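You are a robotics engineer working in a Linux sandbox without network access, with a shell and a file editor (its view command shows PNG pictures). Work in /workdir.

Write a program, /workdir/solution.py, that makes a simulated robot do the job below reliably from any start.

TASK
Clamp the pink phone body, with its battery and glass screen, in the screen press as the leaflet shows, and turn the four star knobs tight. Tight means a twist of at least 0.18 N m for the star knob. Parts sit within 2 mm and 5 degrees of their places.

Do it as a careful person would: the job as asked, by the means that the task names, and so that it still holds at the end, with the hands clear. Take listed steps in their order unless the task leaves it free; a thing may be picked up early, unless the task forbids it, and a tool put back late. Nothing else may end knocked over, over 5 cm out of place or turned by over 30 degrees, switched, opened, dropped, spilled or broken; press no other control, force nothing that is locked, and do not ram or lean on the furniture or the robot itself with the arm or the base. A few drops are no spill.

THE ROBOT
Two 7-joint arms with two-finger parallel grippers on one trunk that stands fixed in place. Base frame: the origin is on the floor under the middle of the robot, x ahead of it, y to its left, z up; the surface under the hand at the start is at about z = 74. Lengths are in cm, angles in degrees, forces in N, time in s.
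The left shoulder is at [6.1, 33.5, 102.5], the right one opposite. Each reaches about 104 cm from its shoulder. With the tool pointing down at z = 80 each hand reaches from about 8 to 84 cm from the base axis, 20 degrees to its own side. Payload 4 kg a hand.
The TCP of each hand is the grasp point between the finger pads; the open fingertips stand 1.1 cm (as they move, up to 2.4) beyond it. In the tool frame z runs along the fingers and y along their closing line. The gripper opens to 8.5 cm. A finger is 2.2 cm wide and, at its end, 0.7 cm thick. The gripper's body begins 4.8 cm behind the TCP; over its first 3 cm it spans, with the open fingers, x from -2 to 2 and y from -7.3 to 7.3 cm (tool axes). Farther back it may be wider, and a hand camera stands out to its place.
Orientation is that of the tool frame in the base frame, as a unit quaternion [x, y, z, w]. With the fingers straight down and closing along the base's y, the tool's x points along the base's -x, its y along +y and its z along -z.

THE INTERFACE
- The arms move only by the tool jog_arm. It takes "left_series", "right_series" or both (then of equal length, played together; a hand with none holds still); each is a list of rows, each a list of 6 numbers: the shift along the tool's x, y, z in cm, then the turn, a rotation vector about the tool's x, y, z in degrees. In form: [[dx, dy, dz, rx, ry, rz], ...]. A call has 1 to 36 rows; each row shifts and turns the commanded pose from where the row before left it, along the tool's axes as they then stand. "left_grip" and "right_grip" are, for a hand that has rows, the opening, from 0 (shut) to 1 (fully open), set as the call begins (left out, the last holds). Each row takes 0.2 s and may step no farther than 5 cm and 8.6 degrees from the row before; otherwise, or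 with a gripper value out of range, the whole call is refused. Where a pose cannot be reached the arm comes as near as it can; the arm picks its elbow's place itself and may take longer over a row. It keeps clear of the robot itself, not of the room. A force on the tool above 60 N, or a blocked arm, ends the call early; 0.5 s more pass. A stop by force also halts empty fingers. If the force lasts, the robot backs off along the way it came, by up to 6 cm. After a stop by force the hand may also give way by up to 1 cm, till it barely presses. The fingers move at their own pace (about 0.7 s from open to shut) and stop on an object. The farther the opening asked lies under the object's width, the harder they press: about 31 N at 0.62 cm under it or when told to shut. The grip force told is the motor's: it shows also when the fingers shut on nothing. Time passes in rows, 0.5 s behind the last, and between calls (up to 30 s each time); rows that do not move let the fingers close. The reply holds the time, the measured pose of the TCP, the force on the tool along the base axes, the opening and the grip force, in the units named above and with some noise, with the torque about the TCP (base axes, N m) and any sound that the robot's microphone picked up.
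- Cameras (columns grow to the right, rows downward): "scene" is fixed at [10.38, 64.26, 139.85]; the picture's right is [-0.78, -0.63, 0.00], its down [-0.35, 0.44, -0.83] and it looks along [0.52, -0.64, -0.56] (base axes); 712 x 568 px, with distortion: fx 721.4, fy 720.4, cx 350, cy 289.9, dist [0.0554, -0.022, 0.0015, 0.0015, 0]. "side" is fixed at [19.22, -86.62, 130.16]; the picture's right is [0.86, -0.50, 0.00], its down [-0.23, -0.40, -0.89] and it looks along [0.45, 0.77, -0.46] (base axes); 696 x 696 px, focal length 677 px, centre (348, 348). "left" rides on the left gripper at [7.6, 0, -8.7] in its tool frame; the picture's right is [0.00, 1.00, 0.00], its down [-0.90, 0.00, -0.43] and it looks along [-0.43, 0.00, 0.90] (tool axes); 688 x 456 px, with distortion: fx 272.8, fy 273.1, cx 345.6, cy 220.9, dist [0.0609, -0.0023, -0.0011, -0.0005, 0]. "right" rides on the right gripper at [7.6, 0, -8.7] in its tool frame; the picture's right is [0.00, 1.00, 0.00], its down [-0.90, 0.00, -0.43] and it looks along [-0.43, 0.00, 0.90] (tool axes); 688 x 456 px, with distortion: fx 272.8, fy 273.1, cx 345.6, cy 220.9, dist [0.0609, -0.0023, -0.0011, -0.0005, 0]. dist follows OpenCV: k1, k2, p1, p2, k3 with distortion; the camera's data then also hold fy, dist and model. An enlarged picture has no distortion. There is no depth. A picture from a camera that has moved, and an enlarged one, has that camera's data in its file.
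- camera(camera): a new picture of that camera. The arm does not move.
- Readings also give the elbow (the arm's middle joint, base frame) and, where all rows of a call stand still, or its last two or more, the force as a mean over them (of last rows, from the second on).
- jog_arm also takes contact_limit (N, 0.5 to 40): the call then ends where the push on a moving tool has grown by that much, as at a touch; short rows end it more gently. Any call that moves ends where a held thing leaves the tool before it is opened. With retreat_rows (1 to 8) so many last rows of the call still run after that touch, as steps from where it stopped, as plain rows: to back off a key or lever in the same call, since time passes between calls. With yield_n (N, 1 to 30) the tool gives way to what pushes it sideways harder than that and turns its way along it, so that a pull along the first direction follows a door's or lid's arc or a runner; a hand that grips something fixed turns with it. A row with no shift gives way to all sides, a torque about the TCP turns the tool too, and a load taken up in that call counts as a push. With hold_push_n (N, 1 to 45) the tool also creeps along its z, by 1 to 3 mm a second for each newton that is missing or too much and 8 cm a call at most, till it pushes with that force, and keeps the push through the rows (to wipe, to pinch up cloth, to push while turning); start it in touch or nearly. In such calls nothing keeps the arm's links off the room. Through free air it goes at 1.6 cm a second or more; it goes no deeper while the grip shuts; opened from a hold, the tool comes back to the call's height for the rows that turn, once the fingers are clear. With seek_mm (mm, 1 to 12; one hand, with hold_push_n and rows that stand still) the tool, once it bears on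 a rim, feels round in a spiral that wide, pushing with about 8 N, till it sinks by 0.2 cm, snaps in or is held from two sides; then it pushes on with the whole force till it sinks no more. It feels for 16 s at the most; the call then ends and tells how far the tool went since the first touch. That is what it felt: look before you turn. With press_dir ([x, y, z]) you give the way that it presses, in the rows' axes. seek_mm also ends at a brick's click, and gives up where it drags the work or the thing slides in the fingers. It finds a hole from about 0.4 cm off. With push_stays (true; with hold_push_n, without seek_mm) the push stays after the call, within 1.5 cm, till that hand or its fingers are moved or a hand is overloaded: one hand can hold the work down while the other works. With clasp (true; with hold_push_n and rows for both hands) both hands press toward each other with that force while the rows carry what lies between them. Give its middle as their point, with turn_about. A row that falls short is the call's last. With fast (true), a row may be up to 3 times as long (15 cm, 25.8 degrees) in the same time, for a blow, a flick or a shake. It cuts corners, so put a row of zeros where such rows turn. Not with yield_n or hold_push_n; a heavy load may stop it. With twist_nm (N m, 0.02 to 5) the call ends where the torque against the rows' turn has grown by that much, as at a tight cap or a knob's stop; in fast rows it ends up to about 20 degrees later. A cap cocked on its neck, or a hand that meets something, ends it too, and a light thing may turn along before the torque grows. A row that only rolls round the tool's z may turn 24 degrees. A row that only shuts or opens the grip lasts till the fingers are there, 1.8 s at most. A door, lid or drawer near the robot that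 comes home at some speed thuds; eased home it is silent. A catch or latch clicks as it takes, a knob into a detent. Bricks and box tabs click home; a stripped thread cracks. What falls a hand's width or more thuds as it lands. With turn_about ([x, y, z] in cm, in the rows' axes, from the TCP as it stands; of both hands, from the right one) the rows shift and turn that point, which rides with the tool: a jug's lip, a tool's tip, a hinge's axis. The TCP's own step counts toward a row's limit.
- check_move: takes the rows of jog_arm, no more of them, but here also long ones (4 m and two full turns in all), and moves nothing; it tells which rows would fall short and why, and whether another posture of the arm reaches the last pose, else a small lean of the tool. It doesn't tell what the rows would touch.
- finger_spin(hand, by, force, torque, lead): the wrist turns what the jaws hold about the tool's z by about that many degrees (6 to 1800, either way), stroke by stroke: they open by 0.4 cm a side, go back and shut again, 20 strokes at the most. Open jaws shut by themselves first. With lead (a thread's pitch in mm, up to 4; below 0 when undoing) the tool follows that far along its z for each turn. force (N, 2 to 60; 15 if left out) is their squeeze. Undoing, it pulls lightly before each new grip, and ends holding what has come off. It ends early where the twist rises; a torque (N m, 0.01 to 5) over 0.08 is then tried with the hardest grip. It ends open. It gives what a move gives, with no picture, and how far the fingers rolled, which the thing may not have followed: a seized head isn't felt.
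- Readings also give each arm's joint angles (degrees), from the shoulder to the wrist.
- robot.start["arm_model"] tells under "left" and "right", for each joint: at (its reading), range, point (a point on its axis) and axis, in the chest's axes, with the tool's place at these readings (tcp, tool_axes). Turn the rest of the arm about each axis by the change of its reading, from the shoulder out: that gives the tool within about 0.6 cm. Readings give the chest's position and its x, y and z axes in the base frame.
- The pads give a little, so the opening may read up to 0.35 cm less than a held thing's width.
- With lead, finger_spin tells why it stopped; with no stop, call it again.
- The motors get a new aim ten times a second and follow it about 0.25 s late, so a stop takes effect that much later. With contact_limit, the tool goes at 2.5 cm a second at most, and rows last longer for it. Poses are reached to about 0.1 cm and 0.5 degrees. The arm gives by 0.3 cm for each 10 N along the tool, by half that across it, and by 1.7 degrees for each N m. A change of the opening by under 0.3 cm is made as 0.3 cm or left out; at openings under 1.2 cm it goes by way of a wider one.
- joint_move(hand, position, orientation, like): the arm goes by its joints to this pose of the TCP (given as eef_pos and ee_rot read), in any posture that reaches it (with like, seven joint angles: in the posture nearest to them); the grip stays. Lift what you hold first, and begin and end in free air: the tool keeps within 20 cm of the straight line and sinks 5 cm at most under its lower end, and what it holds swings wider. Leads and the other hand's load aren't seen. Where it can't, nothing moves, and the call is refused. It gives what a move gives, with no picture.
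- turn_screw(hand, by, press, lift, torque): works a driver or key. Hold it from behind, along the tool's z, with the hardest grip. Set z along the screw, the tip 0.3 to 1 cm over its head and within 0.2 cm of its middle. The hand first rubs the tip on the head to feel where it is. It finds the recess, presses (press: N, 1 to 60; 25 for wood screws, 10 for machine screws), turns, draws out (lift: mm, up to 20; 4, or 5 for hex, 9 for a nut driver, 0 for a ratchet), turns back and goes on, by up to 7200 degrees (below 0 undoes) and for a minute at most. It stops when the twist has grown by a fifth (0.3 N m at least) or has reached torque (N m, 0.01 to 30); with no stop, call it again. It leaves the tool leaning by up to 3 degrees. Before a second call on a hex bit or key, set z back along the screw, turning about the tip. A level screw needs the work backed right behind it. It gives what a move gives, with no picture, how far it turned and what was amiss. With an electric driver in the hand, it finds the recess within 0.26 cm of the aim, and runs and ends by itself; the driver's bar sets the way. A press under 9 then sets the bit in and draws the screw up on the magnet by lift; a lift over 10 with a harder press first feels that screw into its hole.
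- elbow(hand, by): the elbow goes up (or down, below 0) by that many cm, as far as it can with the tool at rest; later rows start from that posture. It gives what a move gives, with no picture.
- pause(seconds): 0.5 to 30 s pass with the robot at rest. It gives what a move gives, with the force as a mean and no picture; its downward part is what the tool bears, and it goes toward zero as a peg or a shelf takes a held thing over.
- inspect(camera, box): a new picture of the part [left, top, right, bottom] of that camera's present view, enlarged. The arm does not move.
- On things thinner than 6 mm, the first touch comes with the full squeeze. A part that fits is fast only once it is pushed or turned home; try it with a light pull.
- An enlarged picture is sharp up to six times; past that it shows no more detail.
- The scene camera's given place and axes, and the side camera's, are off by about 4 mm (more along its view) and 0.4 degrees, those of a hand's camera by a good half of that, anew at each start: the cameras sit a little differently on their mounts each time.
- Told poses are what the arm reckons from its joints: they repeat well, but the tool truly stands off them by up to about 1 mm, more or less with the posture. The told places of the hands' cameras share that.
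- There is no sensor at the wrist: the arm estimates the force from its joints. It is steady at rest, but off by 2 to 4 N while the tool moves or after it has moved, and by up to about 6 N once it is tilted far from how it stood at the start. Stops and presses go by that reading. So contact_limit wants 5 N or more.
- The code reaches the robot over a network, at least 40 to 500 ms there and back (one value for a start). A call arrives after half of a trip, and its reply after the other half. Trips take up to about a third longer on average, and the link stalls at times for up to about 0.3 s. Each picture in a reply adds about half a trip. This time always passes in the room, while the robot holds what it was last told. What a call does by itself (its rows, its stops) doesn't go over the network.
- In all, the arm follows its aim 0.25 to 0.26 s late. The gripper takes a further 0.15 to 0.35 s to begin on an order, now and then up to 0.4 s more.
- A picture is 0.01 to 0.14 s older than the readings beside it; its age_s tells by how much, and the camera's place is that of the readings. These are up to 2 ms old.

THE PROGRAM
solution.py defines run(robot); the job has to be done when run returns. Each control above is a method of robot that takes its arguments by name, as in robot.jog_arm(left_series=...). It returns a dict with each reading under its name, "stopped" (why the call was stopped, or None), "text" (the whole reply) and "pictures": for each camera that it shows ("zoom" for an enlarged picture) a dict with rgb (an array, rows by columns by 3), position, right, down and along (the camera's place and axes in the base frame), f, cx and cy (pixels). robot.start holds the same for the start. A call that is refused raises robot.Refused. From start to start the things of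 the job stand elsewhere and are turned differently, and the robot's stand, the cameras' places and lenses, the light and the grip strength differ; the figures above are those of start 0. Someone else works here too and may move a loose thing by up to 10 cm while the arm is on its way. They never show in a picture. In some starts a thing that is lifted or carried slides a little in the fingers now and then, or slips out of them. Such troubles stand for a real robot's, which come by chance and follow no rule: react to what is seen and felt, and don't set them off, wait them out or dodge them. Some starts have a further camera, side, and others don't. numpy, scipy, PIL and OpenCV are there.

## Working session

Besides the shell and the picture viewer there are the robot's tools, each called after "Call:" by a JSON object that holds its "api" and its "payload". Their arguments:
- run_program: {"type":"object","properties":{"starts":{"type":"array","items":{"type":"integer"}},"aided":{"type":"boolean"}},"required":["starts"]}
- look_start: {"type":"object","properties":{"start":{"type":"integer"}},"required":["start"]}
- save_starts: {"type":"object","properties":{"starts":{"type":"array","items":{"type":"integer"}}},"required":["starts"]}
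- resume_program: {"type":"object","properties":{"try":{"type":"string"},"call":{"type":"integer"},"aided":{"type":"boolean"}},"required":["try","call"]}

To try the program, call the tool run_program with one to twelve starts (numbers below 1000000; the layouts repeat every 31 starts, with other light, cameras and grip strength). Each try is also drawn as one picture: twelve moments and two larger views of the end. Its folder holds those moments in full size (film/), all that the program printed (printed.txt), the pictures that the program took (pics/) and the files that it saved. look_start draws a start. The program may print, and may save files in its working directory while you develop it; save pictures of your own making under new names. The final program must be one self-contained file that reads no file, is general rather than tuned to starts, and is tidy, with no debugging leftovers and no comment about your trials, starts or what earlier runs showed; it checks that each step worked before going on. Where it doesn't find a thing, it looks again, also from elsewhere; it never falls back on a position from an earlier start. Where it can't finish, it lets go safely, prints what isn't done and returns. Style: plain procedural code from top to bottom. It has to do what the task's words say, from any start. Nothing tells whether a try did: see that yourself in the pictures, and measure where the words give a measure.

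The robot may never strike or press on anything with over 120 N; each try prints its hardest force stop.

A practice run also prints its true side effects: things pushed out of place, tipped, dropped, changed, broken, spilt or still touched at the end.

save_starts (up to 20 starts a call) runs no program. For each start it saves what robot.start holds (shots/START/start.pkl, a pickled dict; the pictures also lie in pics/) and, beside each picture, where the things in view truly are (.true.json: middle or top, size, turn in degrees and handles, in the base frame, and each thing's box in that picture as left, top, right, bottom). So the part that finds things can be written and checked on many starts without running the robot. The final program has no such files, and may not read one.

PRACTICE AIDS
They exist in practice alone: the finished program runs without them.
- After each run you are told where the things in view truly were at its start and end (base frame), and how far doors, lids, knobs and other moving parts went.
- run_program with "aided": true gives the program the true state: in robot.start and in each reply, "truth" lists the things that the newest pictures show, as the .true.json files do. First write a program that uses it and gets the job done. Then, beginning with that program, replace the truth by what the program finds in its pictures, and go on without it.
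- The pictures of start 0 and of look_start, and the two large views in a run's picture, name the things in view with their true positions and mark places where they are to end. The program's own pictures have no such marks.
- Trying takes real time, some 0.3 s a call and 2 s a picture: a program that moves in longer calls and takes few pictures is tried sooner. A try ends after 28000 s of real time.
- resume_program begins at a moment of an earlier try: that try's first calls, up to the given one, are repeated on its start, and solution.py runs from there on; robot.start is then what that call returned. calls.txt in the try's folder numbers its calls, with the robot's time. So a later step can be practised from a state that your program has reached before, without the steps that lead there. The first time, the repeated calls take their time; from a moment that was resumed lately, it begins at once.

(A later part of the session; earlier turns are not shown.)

```bash
cd /workdir && ls && ls src runs | head -80 && wc -l src/*
```

```text
dev
pics
runs
shots
solution.py
src
start0
view
runs:
003_start0
004_start0
005_start0
005_start10
005_start2
006_start0
007_start0
008_start0
009_start0
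009_start10
009_start2
010_start0
011_start0
011_start10
011_start2
011_start5
012_start5
013_start10
013_start3
013_start5
014_start10
015_start10
016_start10
017_start2
017_start3
017_start4
017_start6
018_start2
018_start3
018_start4
018_start6
019_start1
019_start7
019_start8
019_start9
020_start1
020_start11
020_start7
020_start8
021_start0
021_start10
021_start12
021_start13
021_start14
021_start15
021_start16
021_start17
021_start18
021_start3
021_start5
021_start6
022_start15
023_start1
023_start11
023_start15
023_start18
023_start19
023_start2
023_start20
023_start21
023_start4
023_start7
023_start8
023_start9
024_start15
025_start1
026_start1
027_start33
027_start34
027_start36
027_start37
027_start40
027_start43
027_start44
027_start45
027_start47
027_start48
027_start50
027_start51
   100 src/a_geom.py
   102 src/b_shapes.py
   105 src/c_parts.py
   268 src/d_vision.py
   325 src/e_arm.py
   118 src/f_look.py
   149 src/g_find.py
   188 src/g_gone.py
   282 src/h_handle.py
   418 src/i_act.py
   138 src/k_knobs.py
    21 src/y_begin.py
    33 src/z_run.py
  2247 total
```

```bash
cd /workdir && cat src/i_act.py
```

```text
# ---------------------------------------------------------------- taking and placing

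def forget(job, part):
    job["loose"] = [other for other in job["loose"] if other is not part]


def rise(job, hand, by, width=None):
    move(job, hand, drawn_in(job, hand, shift(z=by) @ job["aim"][hand]), width, step=1.5)


def check_load(job):
    """See how the held part lies in the fingers now. Gives its pose on the bench."""
    load = job["load"]
    hand, kind = load["hand"], load["kind"]
    squeeze = np.diag([1, opening(job, hand) / load["grasp"]["width"] if kind == "foam" else 1, 1, 1])
    shape = moved(OVER_PRESS[kind], squeeze)
    shot = look(job, hand, around(kind, tool(job, hand) @ load["pose"], 0.6))
    pose = shot["tool"] @ load["pose"] @ inv(load.get("bias", np.eye(4)))
    freedom = (0.2, 0.2, 0.1, 1.5, 1.5, 2)
    fit = refine([shot], moved(HUELESS[kind], squeeze), pose, (0.05, 0.05, 0.03, 0.4, 0.4, 0.8), 0.08)
    shifted = max((refine([shot], shape, pose @ shift(x), freedom, reach)
                   for x, reach in ((0, 0.25), (-0.12, 0.08), (0.12, 0.08))), key=lambda other: other["share"])
    if shifted["share"] > fit["share"] + (0.05 if "bias" in load else 0.02):
        fit = shifted
    if fit["share"] < 0.8 or fit["weakest"] < 0.55:
        pad = shot["tool"] @ shift(z=tip(opening(job, hand)))
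        poses = [pad @ turn(y=a) @ inv(pad) @ pose @ shift(z=z) for a in range(-24, 25, 4) for z in (0, -0.4)]
        other = search(shot, shape, poses + turned(pose, range(-28, 29, 4)), 1.2, freedom)
        if quality(other) > quality(fit) + 0.12:
            fit = other
    show("held " + kind, shot, fit)
    note("  held", kind, gap(pose, fit["pose"]), fit["share"], fit["weakest"], tone_share(shot, kind, fit["pose"]), opening(job, hand))
    if fit["share"] > 0.5:
        # One picture tells the distance poorly; the height at which the part was taken tells it better.
        slid = abs(fit["pose"][2, 3] - pose[2, 3]) > 0.16
        load.setdefault("bias", np.eye(4) if slid else inv(fit["pose"]) @ along_sight(shot, fit["pose"], pose[2, 3]))
        load["pose"] = inv(shot["tool"]) @ fit["pose"] @ load["bias"]
    return tool(job, hand) @ load["pose"]


def carrying(job, pose):
    """The tool's pose that brings the held part to this pose."""
    return pose @ inv(job["load"]["pose"])


def check_part(job, hand, part):
    """Look whether a loose part still lies where it was seen. Gives its pose if so."""
    kind, pose = part["kind"], part["pose"]
    if not part.get("askew"):
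        return sight(job, hand, kind, pose, (-8, 0, 8), 0.5 if part.get("measured") else 0.72)
    shot = look(job, hand, around(kind, pose, 0.8))
    fit = refine([shot], OVER_PRESS[kind], pose, (0.05, 0.05, 0.03, 0.3, 0.3, 0.5), 0.3, cover_of(job, hand, pose))
    show("askew " + kind, shot, fit)
    note("  askew", kind, gap(pose, fit["pose"]), fit["share"])
    return fit["pose"] if fit["share"] > 0.4 else None


def pick(job, choice):
    """Take the part as planned. Gives False if it has to be looked for and planned anew."""
    hand, part, grasp = choice["hand"], choice["part"], choice["grasp"]
    kind, goal, boxes = part["kind"], part["pose"] @ grasp["pose"], obstacles(job, hand, part)
    height = min(np.ptp(around(kind, part["pose"], 0)[:, 2]), 2.4)
    over = [drawn_in(job, hand, backed_off(goal, height + more)) for more in (3.5, 5, 7, 9)]
    take_turn(job, hand)
    travel(job, hand, max(over, key=lambda pose: min(room(job, hand, pose, FULL_WIDTH, boxes), 0.3)), FULL_WIDTH)
    pose = check_part(job, hand, part)
    if pose is None:
        return False
    goal = pose @ grasp["pose"]
    jog(job, hand, [job["aim"][hand]] * 3 + between(job["aim"][hand], backed_off(goal, height + 1.0), 1.0),
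        choice["width"])
    settle(job, hand, backed_off(goal, height + 0.3), (0.3, 0))
    move(job, hand, goal, step=0.3, contact_limit=8)
    note("BLOCKED", gap(goal, tool(job, hand)), force(job, hand)) if tool(job, hand)[2, 3] > goal[2, 3] + 0.3 else 0
    if tool(job, hand)[2, 3] < goal[2, 3] + 0.3:
        move(job, hand, goal)
        grip(job, hand, grasp["width"] - (0.45 if kind == "foam" else 0.9))
        note("  gripped", opening(job, hand), job["now"][hand + "_finger_force"], gap(goal, tool(job, hand)))
        if max(grasp["width"] - EMPTY, 0.04) < opening(job, hand) < max(grasp["span"], KINDS[kind]["width"]) + 0.35:
            job["load"] = {"hand": hand, "kind": kind, "grasp": grasp,
                           "pose": inv(tool(job, hand)) @ goal @ inv(grasp["held"])}
            if not move(job, hand, drawn_in(job, hand, shift(z=2) @ goal), step=0.5, contact_limit=14):
                return True
            job["load"] = None
        grip(job, hand, choice["width"])
    note("MISSED", kind)
    job["misses"].append((kind, hand, grasp["pose"]))
    move(job, hand, drawn_in(job, hand, backed_off(goal, 6)), step=1.5)
    return False


def let_go(job, hand, by=LET_GO):
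    job["load"] = None
    grip(job, hand, opening(job, hand) + by)
    move(job, hand, drawn_in(job, hand, backed_off(job["aim"][hand], 6)), step=1.5)


def set_down(job, pose):
    hand, kind = job["load"]["hand"], job["load"]["kind"]
    travel(job, hand, carrying(job, shift(z=2.5) @ pose))
    check_load(job)
    move(job, hand, carrying(job, shift(z=1.5) @ pose), step=1.0)
    move(job, hand, carrying(job, shift(z=-0.1) @ pose), step=0.2, contact_limit=6)
    held = tool(job, hand) @ job["load"]["pose"]
    let_go(job, hand, 1.4)
    if tilt_of(held) < 10:
        job["loose"].append({"kind": kind, "pose": level(held, job["press"][hand][2, 3])})
    else:
        seek(job, kind, held)


def put_aside(job):
    """Set the held part down on another, free spot, as upright as the grip allows."""
    load = job["load"]
    hand, kind = load["hand"], load["kind"]
    rest = load["grasp"]["rest"]
    rest = shift(z=-apply(rest, SKINS[kind]["triangle"])[..., 2].min()) @ rest
    poses = [pose @ rest for spot in free_spots(job, hand, kind) for pose in turned(shift(*spot), range(0, 360, 20))]
    boxes = obstacles(job, hand)
    poses = [pose for pose in poses if reachable(job, hand, carrying(job, pose), 1.5) and lies_free(kind, pose, boxes)]
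    poses.sort(key=lambda pose: apart(pose, job["press"][hand] @ shift(y=-14))
               + 40 * (apart(pose, job["aim"][hand] @ load["pose"]) < 7)
               + norm(gap(job["aim"][hand], carrying(job, pose)) * (0.5, 0.5, 0.5, 0.1, 0.1, 0.1)))
    for lift in (0.0, 0.3, 0.6, 1.0, 1.5):
        for pose in poses[:150]:
            if can_hold(job, hand, carrying(job, shift(z=lift) @ pose), opening(job, hand) + 1.4, boxes):
                note("ASIDE", kind, pose[:3, 3], round(tilt_of(pose)), lift)
                set_down(job, shift(z=lift) @ pose)
                return
    raise GiveUp("there is no room to set the %s down" % KINDS[kind]["name"])


def check_press(job, hand, kind, seat):
    """Measure from here what a part of this kind fits into. Gives the press's pose to match."""
    press, load = job["press"][hand], job["load"]
    shot = look(job, hand, around("press", press, 0))
    cover = apply(press, assembly(job)["triangle"][len(assembly(job, ["guide"])["triangle"]):])
    shape = assembly(job, ["guide"])
    if kind == "battery":
        shape, cover = moved(SHAPES["body"], SEATS["body"][0]), apply(press, shape["triangle"])
    if load:
        cover = np.concatenate([cover, apply(shot["tool"] @ load["pose"], SHAPES[load["kind"]]["triangle"])])
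    mouth = shift(*seat[:2, 3], KINDS[kind]["entry"])
    shape, freedom = moved(shape, inv(mouth)), (0.1, 0.1, 0.004, 0.1, 0.1, 0.3)
    fit = refine([shot], shape, press @ mouth, freedom, 0.2, cover)
    if fit["weakest"] < 0.45:
        poses = [pose @ mouth for pose in turned(press, (-3, 0, 3))]
        fit = max(fit, search(shot, shape, poses, 1.5, freedom, cover), key=lambda f: f["share"])
    if fit["share"] < 0.35:
        shot, poses = look(job, hand), [pose @ mouth for pose in turned(press, range(-30, 31, 3))]
        fit = search(shot, shape, poses, 10, freedom, cover, 0.3)
    show("press", shot, fit)
    note("  press", gap(press @ mouth, fit["pose"]), fit["share"], fit["weakest"], fit["length"])
    found = fit["pose"] @ inv(mouth) if fit["share"] > 0.45 else press
    if apart(found, press) > 0.4 or abs(gap(press, found)[5]) > 1.5:
        note("PRESS MOVED", gap(press, found))
        job["press"] = {h: pose @ level(inv(press) @ found, 0) for h, pose in job["press"].items()}
    return found


def height_over(kind, seat, pose):
    """How far the highest corner of a part's foot stands over its seat."""
    x, y, _ = KINDS[kind]["size"]
    return float(apply(inv(seat) @ pose, ring(oblong(x / 2, y / 2), 0))[:, 2].max())


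def check_grip(job, seat):
    """Where the part has slid in the fingers, make sure that it can still be brought to its seat."""
    load = job["load"]
    hand, kind = load["hand"], load["kind"]
    slid = gap(inv(load["grasp"]["held"]), load["pose"])
    if norm(slid[:3]) > 0.3 or norm(slid[3:5]) > 3.5:
        note("SLID", kind, slid)
        pose = carrying(job, job["press"][hand] @ seat @ shift(z=0.45))
        if kind == "knob" or not can_hold(job, hand, pose, opening(job, hand) + LET_GO, obstacles(job, hand)):
            raise Awkward


def line_up(job, seat, offset):
    """Bring the held part just over the mouth of its seat. Gives the seat's pose on the bench."""
    hand, kind = job["load"]["hand"], job["load"]["kind"]
    depth = KINDS[kind]["entry"] - seat[2, 3]
    for _ in range(4):
        check_grip(job, seat)
        travel(job, hand, drawn_in(job, hand, carrying(job, job["press"][hand] @ seat @ shift(z=depth + HOVER))))
        held = check_load(job)
        target = check_press(job, hand, kind, seat) @ shift(*offset) @ seat
        off = gap(target @ shift(z=depth + HOVER), held)
        if norm(off[:3]) < 0.8 and norm(off[3:]) < 3:
            break
    settle(job, hand, carrying(job, target @ shift(z=depth + 0.2)))
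    note("  hover", gap(target, tool(job, hand) @ job["load"]["pose"]), force(job, hand))
    if apart(target, tool(job, hand) @ job["load"]["pose"]) > 0.35:
        raise Awkward
    return target


def push_down(job, hand, pose, newtons):
    """Go down to the pose and on till the hand pushes with that force, then ease off."""
    if not move(job, hand, shift(z=-newtons / 14) @ pose, step=0.15, contact_limit=newtons):
        slack = tool(job, hand)[2, 3] - job["aim"][hand][2, 3]
        move(job, hand, shift(z=slack - 0.05) @ job["aim"][hand], touching=True)


def insert(job, seat):
    """Lower the held part into its seat and push it home; where it catches, try a little to the side.

    A flat part that catches at one end tilts up there, and so shows which way it has to go.
    """
    hand, kind = job["load"]["hand"], job["load"]["kind"]
    spec = KINDS[kind]
    depth = spec["entry"] - seat[2, 3]
    drift = np.zeros(2)
    for offset in spec["play"] * FEELING:
        target = line_up(job, seat, offset + drift)
        move(job, hand, carrying(job, target @ shift(z=max(depth - 0.5, -0.1))), step=0.1,
             contact_limit=10 if kind == "guide" else 6)
        note("  entered", gap(target, tool(job, hand) @ job["load"]["pose"]), depth, force(job, hand))
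        if kind == "battery":
            return
        held = check_load(job)
        if height_over(kind, target, held) < depth - 0.2:
            if kind == "foam":
                move(job, hand, carrying(job, target @ shift(z=0.1)), step=0.15, contact_limit=6)
                return
            if kind == "glass":
                # The phone has play between the guides; its screen goes half of the way with it.
                target = shift(*job["phone shift"] / 2) @ target
            for push in spec["pushes"]:
                push_down(job, hand, carrying(job, target), push)
                note("  pushed", push, gap(target, tool(job, hand) @ job["load"]["pose"]), force(job, hand))
                height = height_over(kind, target, check_load(job))
                if height < 0.12:
                    break
            if height < 0.3:
                return
        elif kind not in ("guide", "bar") and tilt_of(inv(target) @ held) > 1:
            drift += 0.08 * unit((seat @ inv(target) @ held)[:2, 2])
        note("RETRY", kind, drift)
        rise(job, hand, 1.5)
    raise Awkward


def tamp(job, hand, point, width, newtons):
    """Press on a point with the fingertips. Gives how far over it they came to rest."""
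    pose = job["aim"][hand]
    tips = apply(pose, [(x, 0, tip(width)) for x in (-1.1, 0, 1.1)])
    goal = shift(*(point - np.r_[tips[1, :2], tips[:, 2].min()])) @ pose
    travel(job, hand, shift(z=max(pose[2, 3] - goal[2, 3], 1.0)) @ goal)
    move(job, hand, shift(z=0.9) @ goal, step=1.0)
    push_down(job, hand, goal, newtons)
    height = tool(job, hand)[2, 3] - goal[2, 3]
    note("  tamped", newtons, height)
    rise(job, hand, 1)
    return height


def press_home(job, hand, kind, target):
    """Press a part that fits tightly down into its seat, in the middle and toward both ends."""
    top, width = KINDS[kind]["size"][2], 0.0 if kind == "guide" else 1.6
    points = {"guide": [(0.45, 0.45)], "body": [(4.2, 0), (-5.4, 0)]}.get(kind, [(0, 0), (-1.6, 0), (1.6, 0)])
    grip(job, hand, width)
    for newtons in (15, 25, 36) if kind in ("battery", "guide") else (6,):
        if max([tamp(job, hand, apply(target, (x, y, top)), width, newtons) for x, y in points][-2:]) < 0.07:
            break
    rise(job, hand, 6, 6.0)


def look_at_seat(job, hand, kind, seat):
    """Look for a part that has been let go over a seat. Gives the seat's pose, and the part's or None."""
    target = check_press(job, hand, kind, seat) @ seat
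    shot = look(job, hand, around(kind, target, 0.7))
    shape = subset(SHAPES[kind], SHAPES[kind]["marked"]) if kind == "battery" else OVER_PRESS[kind]
    cover = apply(target @ inv(seat), assembly(job, but=seat)["triangle"])
    fit = max((refine([shot], shape, start @ shift(z=z), (0.2, 0.2, 0.1, 1, 1, 3), reach, cover)
               for z, reach in ((0, 0.12), (0, 0.3), (0.4, 0.2))
               for start in turned(target, range(0, 60, 10) if kind == "knob" else [0])), key=lambda fit: fit["share"])
    show("placed " + kind, shot, fit)
    note("PLACED", kind, gap(target, fit["pose"]), fit["share"], fit["weakest"], tone_share(shot, kind, fit["pose"], cover))
    there = fit["share"] > 0.55 and tone_share(shot, kind, fit["pose"], cover) > 0.3
    return target, fit["pose"] if there else None


def in_seat(kind, target, pose, height):
    return (pose is not None and apart(pose, target) < 0.25 and height_over(kind, target, pose) < height
            and (kind == "knob" or abs(wrap(yaw_of(pose) - yaw_of(target), KINDS[kind]["period"])) < 5))


def check_seated(job, choice, last):
    """Tell whether a part, last held at that place, has ended in its seat; else find where it lies."""
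    hand, kind, seat = choice["hand"], choice["part"]["kind"], choice["seat"]
    target, pose = job["press"][hand] @ seat, None
    proud = {"battery": 0.55, "guide": 0.7, "bar": 0.5, "knob": 0.9}.get(kind, 0.4)
    if apart(last, target) < 2:
        target, pose = look_at_seat(job, hand, kind, seat)
    if not in_seat(kind, target, pose, proud):
        note("UNSEATED", kind)
        part = seek(job, kind, last)
        if part is None or not in_seat(kind, target, part["pose"], proud):
            return False
        forget(job, part)
        take_turn(job, hand)
        travel(job, hand, drawn_in(job, hand, shift(z=6) @ target @ choice["grasp"]["held"]))
        pose = part["pose"]
    if kind == "battery" or kind not in ("bar", "knob") and height_over(kind, target, pose) > 0.22:
        note("PRESSING", kind) if kind != "battery" else 0
        press_home(job, hand, kind, target)
        target, pose = look_at_seat(job, hand, kind, seat)
        if kind == "battery":
            job["phone shift"] = np.clip((target - check_press(job, hand, "body", seat) @ seat)[:2, 3], -0.1, 0.1)
            note("  phone shift", job["phone shift"])
        if not in_seat(kind, target, pose, 0.25):
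            part = seek(job, kind, target)
            if part is None or not in_seat(kind, target, part["pose"], 0.3):
                return False
            forget(job, part)
    job["placed"].append((kind, seat @ shift(z=0.5) if kind == "knob" else seat))
    return True


def push_free(job, part):
    """Push a part that no grip can get at toward the open bench. Gives where to look for it then."""
    push = plan_push(job, part) or plan_push(dict(job, caution=0.3), part)
    if push is None:
        return part["pose"]
    hand, pose, way = push
    note("PUSH", part["kind"], hand, pose[:3, 3], round(180 - tilt_of(pose)), way)
    take_turn(job, hand)
    grip(job, hand, 0.0)
    travel(job, hand, drawn_in(job, hand, shift(z=5) @ pose))
    settle(job, hand, shift(z=2) @ pose, (0.3, 0))
    move(job, hand, pose, step=0.3, contact_limit=6)
    if tool(job, hand)[2, 3] < pose[2, 3] + 0.35:
        move(job, hand, pose, touching=True)
        move(job, hand, shift(*way) @ pose, step=0.5, contact_limit=10)
        note("  pushed", gap(pose, tool(job, hand)), force(job, hand))
        move(job, hand, shift(*(-0.4 * unit(way))) @ job["aim"][hand])
    place = shift(*(tool(job, hand) - pose)[:2, 3]) @ part["pose"]
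    rise(job, hand, 8)
    return place


def choose(job, kind):
    """The next thing to do with a part of this kind.

    Where no grip is open, the part gets a closer look, then a wider choice of grips, and then a push.
    """
    for _ in range(8):
        seek(job, kind)
        seated, parts = seatings(job, kind), [part for part in job["loose"] if part["kind"] == kind]
        if not parts:
            raise GiveUp("the %s was not found" % KINDS[kind]["name"])
        for caution in (1.0, 0.3):
            plans = [p for p in (plan(dict(job, caution=caution), part, seated) for part in parts) if p]
            if plans:
                return min(plans, key=lambda p: p["effort"])
        note("NOPLAN", kind)
        for part in parts:
            if part.get("measured") and not part["askew"]:
                part["askew"] = True
            else:
                place = push_free(job, part) if part.get("measured") else part["pose"]
                forget(job, part)
                locate(job, kind, place)
    raise GiveUp("the fingers cannot get at the %s" % KINDS[kind]["name"])


def deliver(job, choice):
    """Take the held part where the plan says and let it go. Tells whether that was in its seat."""
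    if "spot" in choice:
        set_down(job, choice["spot"])
        return False
    if "seat" in choice:
        try:
            if job["load"]["kind"] == "knob":
                start_knob(job, choice["seat"], choice["grasp"]["lean"])
            else:
                insert(job, choice["seat"])
            let_go(job, choice["hand"])
            return True
        except Awkward:
            note("AWKWARD")
            job["misses"].append((job["load"]["kind"], choice["hand"], choice["grasp"]["pose"]))
    put_aside(job)
    return False


def fit_part(job, kind):
    """Fetch one part of this kind and put it in its place."""
    for _ in range(16):
        mark(job)
        choice = choose(job, kind)
        hand, part = choice["hand"], choice["part"]
        note("PLAN", kind, hand, gap(DOWN, choice["grasp"]["pose"]), choice["width"], part["pose"][:3, 3], round(tilt_of(part["pose"])), [k for k in ("spot", "seat") if k in choice])
        try:
            taken = pick(job, choice)
            forget(job, part)
            if not taken:
                note("AGAIN", kind)
                seek(job, kind, part["pose"])
                continue
            check_load(job)
            if not deliver(job, choice):
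                continue
            last = job["press"][hand] @ choice["seat"]
        except Slipped:
            note("SLIPPED", kind, tool(job, hand)[:3, 3])
            last, job["load"] = tool(job, hand) @ job["load"]["pose"], None
            forget(job, part)
            grip(job, hand, choice["grasp"]["width"] + LET_GO)
            rise(job, hand, 6)
        if "seat" not in choice:
            seek(job, kind, last)
        elif check_seated(job, choice, last):
            return
    raise GiveUp("the %s could not be put in its place" % KINDS[kind]["name"])
```

```bash
cd /workdir && cat src/c_parts.py src/e_arm.py
```

```text
# ---------------------------------------------------------------- the parts

PLATE_TOP, MAT_TOP, PIN_TOP, GUIDE_TOP, STUD_TOP = 1.4, 1.6, 2.3, 3.8, 5.9
BENCH, BENCH_FRONT, RACK_TOP, LEAFLET_SLOPE = 74.0, 24.0, 1.0, 62.0
CORNERS = ((1, 1), (-1, 1), (-1, -1), (1, -1))
STUDS = [(3.6 * sx, 4.8 * sy) for sx, sy in CORNERS]
GUIDE_AT = (5.95, 2.65)
GUIDE_HOLES = ((-0.7, 0.8), (0.8, -0.7))

MAT = solid([(oblong(6.1, 2.8), PLATE_TOP), (oblong(6.1, 2.8), MAT_TOP)], RED)
SHAPES = {
    "press": join(
        solid([(oblong(9.4, 6.1), 0.2), (oblong(9.5, 6.2), 0.3), (oblong(9.5, 6.2), 1.3),
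               (oblong(9.4, 6.1), PLATE_TOP)], ANY),
        MAT,
        *[solid([(circle(0.3, x, y, 12), PLATE_TOP), (circle(0.3, x, y, 12), STUD_TOP - 0.2),
                 (circle(0.2, x, y, 12), STUD_TOP)], ANY) for x, y in STUDS]),
    "guide": join(
        solid([(ell(0.015), 0.015), (ell(0.015), 2.385)], ORANGE, spacing=0.15),
        *[patch(circle(0.26, x, y), 2.4, DARK) for x, y in GUIDE_HOLES],
        *[underside(circle(0.26, x, y), DARK) for x, y in GUIDE_HOLES]),
    "body": join(
        solid([(oblong(6.1, 2.8, 0.6), 0), (oblong(6.2, 2.9, 0.7), 0.1),
               (oblong(6.2, 2.9, 0.7), 0.7)], PINK),
        patch(oblong(1.5, 2.4, 0, 4.2), 0.7, GREEN), patch(oblong(0.45, 2.2, 0, -5.4), 0.7, GREEN)),
    "battery": join(
        solid([(oblong(3.5, 2.0, 0.1), 0.02), (oblong(3.5, 2.0, 0.1), 0.38)], DARK),
        patch(oblong(3.42, 0.49, 0, 0, 1.44), 0.4, LIGHT),
        patch(oblong(1.55, 0.43, 0, -1.55, -1.18), 0.4, LIGHT)),
    "glass": join(
        solid([(oblong(6.2, 2.9, 0.7), 0), (oblong(6.2, 2.9, 0.7), 0.25)], DARK),
        *[patch(oblong(0.08, 1.08, 0, x), 0.3, LIGHT) for x in (-5.55, 5.55)]),
    "foam": solid([(oblong(6.15, 2.85, 0.7), 0), (oblong(6.15, 2.85, 0.7), 0.6)], GREEN),
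    "plate": solid([(oblong(6.2, 2.9, 0.7), 0.03), (oblong(6.2, 2.9, 0.7), 0.97)], ANY, creased=True),
    "bar": join(
        solid([(oblong(6.0, 0.9, 0.2), 0), (oblong(6.0, 0.9, 0.2), 1.0)], ANY, creased=True),
        *[patch(circle(0.38, x), 1.0, DARK) for x in (-4.8, 4.8)],
        *[underside(circle(0.38, x), DARK) for x in (-4.8, 4.8)]),
    "knob": join(
        solid([(circle(1.345, count=48, lobe=0.11), 0.9), (circle(1.345, count=48, lobe=0.11), 1.75),
               (circle(1.22, count=48, lobe=0.1), 2.0)], DARK),
        patch(circle(1.22, count=48, lobe=0.1), 2.0, ANY),
        solid([(circle(0.71), 0), (circle(0.71), 0.9)], ANY),
        underside(circle(0.71), ORANGE), underside(circle(0.33), DARK)),
}

# A skin is the outside of a part that has one tone; of the press, it is the rubber mat.
TONES = {"press": 42, "guide": 60, "body": 6, "battery": "dark", "glass": "dark", "foam": 175,
         "plate": -117, "bar": "grey", "knob": "dark"}
SKINS = {kind: subset(shape, (shape["face1"] != shape["face2"]).any(1)) for kind, shape in SHAPES.items()}
SKINS["press"] = MAT
# Over the dark inside of the phone, the battery and the glass can be lighter than their ground.
HUELESS = {kind: dict(shape, hue=shape["hue"] * shape["marked"][:, None]) for kind, shape in SHAPES.items()}
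OVER_PRESS = dict(SHAPES, battery=HUELESS["battery"], glass=HUELESS["glass"])
BRASS, CELL = 78, 0.25

LEAFLET = moved(join(patch(oblong(21.0, 14.85, 0, 0, 14.85), 0, LIGHT, 1.0),
                     patch(oblong(5.3, 3.45, 0, 12.7, 4.6), 0, DARK, 0.5),
                     patch(oblong(1.5, 1.6, 0, 12.7, 4.6), 0, BLUE, 0.5)), turn(x=LEAFLET_SLOPE))
# The open fingers as the hand's camera sees them, with their rounded corner left off.
PADS = join(*[solid([(oblong(0.975, 0.39, 0, -0.125, y), z) for z in (-2.6, 1.15)], DARK, spacing=0.1)
              for y in (-4.675, 4.675)])
PADS = subset(PADS, (PADS["point"][:, 2] > -2.2)
              & ((abs(PADS["point"][:, 1]) < 4.6) | (PADS["point"][:, 2] > 0.4)))

# size: the box round it; period: the turn after which it looks the same; width: between the jaws;
# side: the heights between which the jaws can bear; tips: the fingertips' height over its foot;
# entry: the height in the press at which it meets its seat; play: the room that it has there;
# pushes: the forces with which it is seated, one after the other as far as needed.
KINDS = {
    "guide": dict(name="corner guide", size=(2.6, 2.6, 2.4), period=360, width=2.6, side=(0.0, 2.4),
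                  tips=0.9, entry=PIN_TOP, play=0.07, pushes=(12, 22, 34)),
    "body": dict(name="phone body", size=(12.4, 5.8, 0.7), period=360, width=5.8, side=(0.1, 0.7),
                 tips=0.05, entry=GUIDE_TOP, play=0.06, pushes=(6, 10)),
    "battery": dict(name="battery", size=(7.0, 4.0, 0.4), period=360, width=4.0, side=(0.0, 0.4),
                    tips=0.12, entry=MAT_TOP + 0.7, play=0.1, pushes=()),
    "glass": dict(name="glass screen", size=(12.4, 5.8, 0.3), period=180, width=5.8, side=(0.0, 0.3),
                  tips=0.0, entry=GUIDE_TOP, play=0.06, pushes=(5,)),
    "foam": dict(name="foam pad", size=(12.3, 5.7, 0.6), period=180, width=5.7, side=(0.0, 0.6),
                 tips=0.12, entry=GUIDE_TOP, play=0.1, pushes=()),
    "plate": dict(name="pressure plate", size=(12.4, 5.8, 1.0), period=180, width=5.8, side=(0.0, 1.0),
                  tips=0.22, entry=GUIDE_TOP, play=0.06, pushes=(6, 10)),
    "bar": dict(name="cross bar", size=(12.0, 1.8, 1.0), period=180, width=1.8, side=(0.0, 1.0),
                tips=0.22, entry=STUD_TOP, play=0.12, pushes=(7, 14)),
    "knob": dict(name="star knob", size=(2.8, 2.8, 2.0), period=60, width=2.8, side=(0.9, 1.75),
                 tips=0.55, entry=STUD_TOP, play=0.1, pushes=()),
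}

HOVER, LET_GO, KNOB_OPEN, REGRIP = 1.5, 0.8, 3.6, 28.0
FEELING = np.array([(0, 0), (0, 0), (1, 0), (-1, 0), (0, 1), (0, -1), *CORNERS,
                    (2.5, 0), (-2.5, 0), (0, 2.5), (0, -2.5)])

SEATS = {
    "guide": [shift(sx * GUIDE_AT[0], sy * GUIDE_AT[1], PLATE_TOP) @ turn(z=90 * k)
              for k, (sx, sy) in enumerate(CORNERS)],
    "body": [shift(z=MAT_TOP)],
    "battery": [shift(-1.2, 0, MAT_TOP + 0.3)],
    "glass": [shift(z=MAT_TOP + 0.7)],
    "foam": [shift(z=MAT_TOP + 1.0)],
    "plate": [shift(z=MAT_TOP + 1.6)],
    "bar": [shift(x, 0, MAT_TOP + 2.6) @ turn(z=90) for x in (-3.6, 3.6)],
    "knob": [shift(*STUDS[k], MAT_TOP + 3.6) for k in (1, 3, 0, 2)],
}


# ---------------------------------------------------------------- the arms

HANDS = ("left", "right")
DOWN = turn(y=180)
FULL_WIDTH = 8.5
EMPTY = 0.65  # jaws that have shut so far past a part's width do not hold it
UPPER_ARM, FOREARM, WRIST_TO_TCP, STRETCH = 42.1, 31.4, 30.95, 72.7


def call(job, control, **arguments):
    reply = getattr(job["robot"], control)(**arguments)
    if "left_eef_pos" in reply:
        job["now"] = reply
    return reply


def tool(job, hand):
    pose = shift(*(job["now"][hand + "_eef_pos"] + job["offset"][hand]))
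    pose[:3, :3] = Rotation.from_quat(job["now"][hand + "_ee_rot"]).as_matrix()
    return pose


def opening(job, hand):
    return float(job["now"][hand + "_gripper_width"])


def force(job, hand):
    return np.array(job["now"][hand + "_contact_force"], float)


def tip(width):
    """How far the fingertips stand beyond the TCP; the fingers swing on links."""
    return np.sqrt(5.75 ** 2 - (width / 2 - 0.55) ** 2) - 3.27


def hand_blocks(width):
    """The gripper, its cameras and the wrist as boxes in the tool frame."""
    w, t = width / 2, tip(width)
    finger = [(1.1, w, w + 0.8, t - 3.8, t), (0.8, w + 0.8, w + 1.6, t - 4.0, t - 1.0),
              (1.4, w + 0.1, w + 2.2, t - 6.5, t - 3.7), (1.4, w + 1.0, w + 3.2, t - 7.5, t - 4.6),
              (2.0, 0.6 * w, w + 2.0, -7.8, t - 6.0)]
    return [(-x, x, s * y0, s * y1, z0, z1) for x, y0, y1, z0, z1 in finger for s in (1, -1)] + [
        (-1.5, 1.5, -7.3, 7.3, -8.0, -4.8), (-3.8, 3.8, -6.5, 6.5, -12.0, -6.5),
        (-4.4, 4.4, -4.4, 4.4, -34.0, -12.0), (-6.8, -3.0, -2.5, 2.5, -11.5, -6.8),
        (3.0, 8.5, -4.6, 4.6, -17.0, -13.0), (4.0, 10.2, -2.0, 2.0, -12.0, -7.2)]


def box_points(x0, x1, y0, y1, z0, z1, spacing):
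    """Points all over the faces of a box."""
    lines = [np.linspace(a, b, int(np.ceil(abs(b - a) / spacing)) + 1)
             for a, b in ((x0, x1), (y0, y1), (z0, z1))]
    points = np.stack(np.meshgrid(*lines, indexing="ij"), -1)
    face = np.ones(points.shape[:3], bool)
    face[1:-1, 1:-1, 1:-1] = False
    return points[face]


@lru_cache(maxsize=None)
def hand_points(width):
    """Points on the hand, and the room that each should keep round it."""
    points = np.concatenate([box_points(*b, 0.6 if k < 4 else 1.2 if k < 10 else 2.5)
                             for k, b in enumerate(hand_blocks(width))])
    return points, np.interp(points[:, 2], (-12, -5, -1.5), (1.5, 0.7, 0.1))


def hand_cover(width, pose):
    return apply(pose, np.concatenate([block(*b)["triangle"] for b in hand_blocks(width)[:12]]))


def wrist_of(pose):
    return pose[:3, 3] - WRIST_TO_TCP * pose[:3, 2]


def posture(job, hand, pose):
    """With the elbow up: the arm's stretch, the wrist's bend, its twist and the tool's roll."""
    line = wrist_of(pose) - job["shoulder"][hand]
    stretch = float(norm(line))
    ahead = line / stretch
    upward = unit(np.array([0.0, 0.0, 1.0]) - ahead[2] * ahead)
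    cos = np.clip((stretch ** 2 + FOREARM ** 2 - UPPER_ARM ** 2) / (2 * stretch * FOREARM), -1, 1)
    sin = np.sqrt(1 - cos ** 2)
    forearm, under = cos * ahead - sin * upward, -sin * ahead - cos * upward
    local = pose[:3, :3].T @ forearm
    twist = bearing((pose[:3, 2] @ under, pose[:3, 2] @ np.cross(forearm, under)))
    return stretch, float(np.degrees(np.arccos(np.clip(local[2], -1, 1)))), twist, -bearing(local)


def reachable(job, hand, pose, spare=0.0):
    stretch, bend, twist, roll = posture(job, hand, pose)
    across = bearing(wrist_of(pose) - job["shoulder"][hand]) * (-1 if hand == "left" else 1)
    return (28 < stretch <= STRETCH + 0.01 - spare and across < 75
            and 25 < bend < 110 and abs(twist) < 75 and abs(roll) < 155)


def drawn_in(job, hand, pose):
    """The pose, shifted toward the shoulder on the level as far as the arm's length demands."""
    line = wrist_of(pose) - job["shoulder"][hand]
    over = norm(line[:2]) - np.sqrt(STRETCH ** 2 - line[2] ** 2)
    return shift(*(-max(over, 0.0) * unit(line[:2]))) @ pose


def obstacle(pose, x0, x1, y0, y1, z0, z1):
    return (inv(pose @ shift((x0 + x1) / 2, (y0 + y1) / 2, (z0 + z1) / 2)),
            np.array([x1 - x0, y1 - y0, z1 - z0]) / 2)


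def part_box(kind):
    x, y, z = KINDS[kind]["size"]
    return -x / 2, x / 2, -y / 2, y / 2, 0.0, z


def furniture(job, hand):
    """Boxes round the press, the leaflet, the wall and the work places to either side."""
    press, leaflet = job["press"][hand], job["leaflet"]
    boxes = [obstacle(job["site"], *b) for b in (
        (-150, 150, 39, 80, -50, 150), (44, 90, -9.3, -0.5, -1, 1.8), (45.4, 90, -8, -1.7, -1, 7),
        (42.7, 90, 1.5, 13, -1, 1.6), (52, 90, 0, 15, -1, 7), (52, 120, 18, 40, -1, 30), (-120, -43, 0, 40, -1, 13))]
    boxes.append(obstacle(press, -9.5, 9.5, -6.2, 6.2, -1, PLATE_TOP))
    boxes += [obstacle(press, x - 0.3, x + 0.3, y - 0.3, y + 0.3, 0, STUD_TOP) for x, y in STUDS]
    reach = 21.3
    if leaflet is None:
        leaflet, reach = job["site"] @ shift(y=17.5), 32.0
    return boxes + [obstacle(leaflet @ turn(x=LEAFLET_SLOPE), -reach, reach, -1, 31, -1.5, 0),
                    obstacle(leaflet @ turn(x=LEAFLET_SLOPE), 4 - reach, reach - 4, -1, 26, -14, 0),
                    obstacle(leaflet, -reach, reach, 0, 20, -1, 0.5)]


def obstacles(job, hand, but=None):
    boxes = sum(job["racks"].values(), furniture(job, hand))
    for kind, seat in job["placed"]:
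        if seat is not but:
            arms = [(-1.3, 1.3, 0.3, 1.3, 0, 2.4), (0.3, 1.3, -1.3, 1.3, 0, 2.4)]
            boxes += [obstacle(job["press"][hand] @ seat, *b)
                      for b in (arms if kind == "guide" else [part_box(kind)])]
    return boxes + [obstacle(p["pose"], *part_box(p["kind"])) for p in job["loose"] if p is not but]


def distances(points, boxes):
    """From each point to the nearest box; below zero inside one."""
    nearest = np.full(len(points), 99.0)
    for into, half in boxes:
        out = abs(apply(into, points)) - half
        nearest = np.minimum(nearest, norm(np.maximum(out, 0)) + np.minimum(out.max(1), 0))
    return nearest


def room(job, hand, pose, width, boxes):
    """How much more room than it needs the hand has at this pose."""
    points, need = hand_points(round(width, 1))
    need = np.maximum(job["caution"] * need, 0.1)
    points = apply(pose, points)
    if (points[:, 2] - need).min() < job["press"][hand][2, 3] - 0.15:
        return -1.0
    return float((distances(points, boxes) - need).min())


def between(a, b, step=4.0, degrees=8.0):
    """Poses along the straight way from a to b."""
    change = gap(a, b)
    count = int(max(1, np.ceil(norm(change[:3]) / step), np.ceil(norm(change[3:]) / degrees)))
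    return [a @ nudge(change * (k + 1) / count) for k in range(count)]


def follow(job, hand, way, stopped, touching):
    """Keep track of the commanded pose, from which rows count; the readings scatter round it."""
    aim, measured = way[-1], tool(job, hand)
    off, gone = gap(aim, measured), gap(way[0], aim)
    if stopped and touching and "row's line" in stopped:
        line = [way[0]] + [p for a, b in zip(way, way[1:]) for p in between(a, b, 0.02, 0.5)]
        aim, doubt = min(line, key=lambda p: norm(gap(p, measured) * (1, 1, 1, 0.05, 0.05, 0.05))), 1.0
    elif stopped or norm(off[:3]) > 0.8 + touching or norm(off[3:]) > 3 + 3 * touching:
        aim, doubt, stopped = measured, 4.0, stopped or "fell short"
    else:
        doubt = job["doubt"][hand] + 0.03 + (0.08 * norm(gone[:3])) ** 2 + (0.015 * norm(gone[3:])) ** 2
        if not touching:
            doubt /= doubt + 1
            aim = aim @ nudge(np.r_[doubt * off[:3], 0.4 * doubt * off[3:]])
    job["aim"][hand], job["doubt"][hand] = aim, doubt
    return stopped


def jog(job, hand, poses, width=None, touching=False, **options):
    """Lead the hand through the poses. Gives the reason if it was stopped."""
    if width is not None:
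        options[hand + "_grip"] = float(np.clip(width / FULL_WIDTH, 0, 1))
    for first in range(0, len(poses), 36):
        way = [job["aim"][hand]] + poses[first:first + 36]
        options[hand + "_series"] = [gap(a, b).round(4).tolist() for a, b in zip(way, way[1:])]
        stopped = call(job, "jog_arm", **options)["stopped"]
        stopped = follow(job, hand, way, stopped, touching or "contact_limit" in options)
        load = job["load"]
        if load and (opening(job, load["hand"]) < load["grasp"]["width"] - EMPTY or "left the tool" in str(stopped)):
            raise Slipped
        if stopped:
            return stopped
    return None


def move(job, hand, pose, width=None, step=4.0, **options):
    return jog(job, hand, between(job["aim"][hand], pose, step), width, **options)


def grip(job, hand, width):
    """Set the fingers; a stop halts them, so the order is given again."""
    for _ in range(4):
        if not jog(job, hand, [job["aim"][hand]] * 3, width, touching=True):
            return


def settle(job, hand, pose, heights=(0.7, 0.4, 0.2, 0.0)):
    """Come down on the pose in short moves, each of which corrects the aim."""
    for height in heights:
        move(job, hand, shift(z=height) @ pose, step=0.4)


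def lean_and_yaw(pose):
    """A tool's orientation as a turn about the vertical, followed by a lean (a rotation vector)."""
    axis = np.cross([0.0, 0.0, -1.0], pose[:3, 2])
    lean = unit(axis) * (180 - tilt_of(pose))
    return lean, yaw_of(inv(turn(*lean)) @ pose @ DOWN)


def route(job, hand, goal, height):
    """Poses that go up to the height, across, and down to the goal, rolling the way the wrist can."""
    start = job["aim"][hand]
    a, b = (drawn_in(job, hand, shift(z=max(height - p[2, 3], 0)) @ p) for p in (start, goal))
    (lean_a, yaw_a), (lean_b, yaw_b) = lean_and_yaw(a), lean_and_yaw(b)
    roll = -bearing(start[:3, :3].T @ (wrist_of(start) - np.array(job["now"][hand + "_elbow"])))
    roll += wrap(posture(job, hand, a)[3] - roll)
    slew = wrap(bearing(wrist_of(b) - job["shoulder"][hand]) - bearing(wrist_of(a) - job["shoulder"][hand]))
    expected = slew + roll - posture(job, hand, b)[3]
    yaw_by = expected + wrap(yaw_b - yaw_a - expected)
    count = int(max(1, np.ceil(norm(b[:3, 3] - a[:3, 3]) / 3.5),
                    np.ceil((abs(yaw_by) + norm(lean_b - lean_a)) / 8.2)))
    across = [drawn_in(job, hand, shift(*(a[:3, 3] + t * (b[:3, 3] - a[:3, 3])))
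                       @ turn(*(lean_a + t * (lean_b - lean_a))) @ turn(z=yaw_a + t * yaw_by) @ DOWN)
              for t in np.arange(1, count + 1) / count]
    return between(start, a, 3.0) + across + between(b, goal, 3.0)


def way_is_clear(job, hand, poses, width):
    boxes, load = obstacles(job, hand), job["load"]
    if any(room(job, hand, pose, width, boxes) < 0.5 for pose in poses):
        return False
    if not load:
        return True
    boxes.append(obstacle(job["press"][hand], -99, 99, -99, 99, -9, 0))
    points = apply(load["pose"], box_points(*part_box(load["kind"]), 1.0))
    return all(distances(apply(pose, points), boxes).min() > 0.8 for pose in poses)


def travel(job, hand, goal, width=None):
    """Take the hand to a pose in free air, by the lowest clear way."""
    for _ in range(2):
        start = job["aim"][hand]
        widest = max(opening(job, hand), width or 0.0)
        for climb in (0, 2, 4, 7, 11, 16, 22):
            poses = route(job, hand, goal, min(start[2, 3], goal[2, 3]) + climb)
            fine = [p for a, b in zip([start] + poses, poses) for p in between(a, b, 1.8)]
            middle = [p for p in fine if all(apart(p, q) > 0.5 or norm(gap(p, q)[3:]) > 5 for q in (start, goal))]
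            if not job["press"] or way_is_clear(job, hand, middle, widest):
                break
        stopped = jog(job, hand, poses, width)
        if not stopped:
            return
        if "left the tool" not in stopped:
            break
    note("DETOUR", gap(goal, tool(job, hand)))
    move(job, hand, drawn_in(job, hand, shift(z=7) @ job["aim"][hand]))
    if contorted(job, hand):
        change_posture(job, hand, parking(job, hand))
    change_posture(job, hand, drawn_in(job, hand, shift(z=7) @ goal))
    move(job, hand, goal, width)


def elbow_up(job, hand, pose):
    """The joint angles with which the arm reaches the pose, its elbow up."""
    stretch, bend, twist, roll = posture(job, hand, pose)
    line = wrist_of(pose) - job["shoulder"][hand]
    elbow = np.arccos(np.clip((stretch ** 2 - UPPER_ARM ** 2 - FOREARM ** 2) / (2 * UPPER_ARM * FOREARM), -1, 1))
    raised = (bearing((norm(line[:2]), line[2]))
              + bearing((UPPER_ARM + FOREARM * np.cos(elbow), FOREARM * np.sin(elbow))))
    side = -1 if hand == "left" else 1
    return np.array([side * bearing(line), 90 - raised, 0.0, np.degrees(elbow), -side * twist, bend, -side * roll])


def contorted(job, hand):
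    """Whether the shoulder or the wrist is turned the wrong way round, and so near a joint's end."""
    off = job["now"][hand + "_joint angles"] - elbow_up(job, hand, tool(job, hand))
    return max(abs(off[0]), abs(off[4])) > 100


def change_posture(job, hand, pose):
    """Go to the pose by the joints, ending with the elbow up."""
    try:
        call(job, "joint_move", hand=hand, position=(pose[:3, 3] - job["offset"][hand]).tolist(),
             orientation=Rotation.from_matrix(pose[:3, :3]).as_quat().tolist(), like=elbow_up(job, hand, pose).tolist())
        note("POSTURE", hand, job["now"][hand + "_joint angles"])
        job["aim"][hand], job["doubt"][hand] = tool(job, hand), 1.0
    except job["robot"].Refused:
        note("REFUSED", __import__("sys").exc_info()[1])
        move(job, hand, pose)


def parking(job, hand):
    side = 1 if hand == "left" else -1
    roll = np.clip(posture(job, hand, job["aim"][hand])[3], -110, 110)
    return shift(*job["shoulder"][hand]) @ shift(36, 12 * side, -4) @ turn(z=180 + 18 * side - roll) @ DOWN


def park(job, hand):
    pose = parking(job, hand)
    if norm(gap(pose, job["aim"][hand])[:3]) > 2:
        travel(job, hand, pose)
    if contorted(job, hand):
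        change_posture(job, hand, pose)


def take_turn(job, hand):
    """Only one hand works over the bench at a time."""
    park(job, HANDS[1 - HANDS.index(hand)])
    if contorted(job, hand):
        park(job, hand)
```

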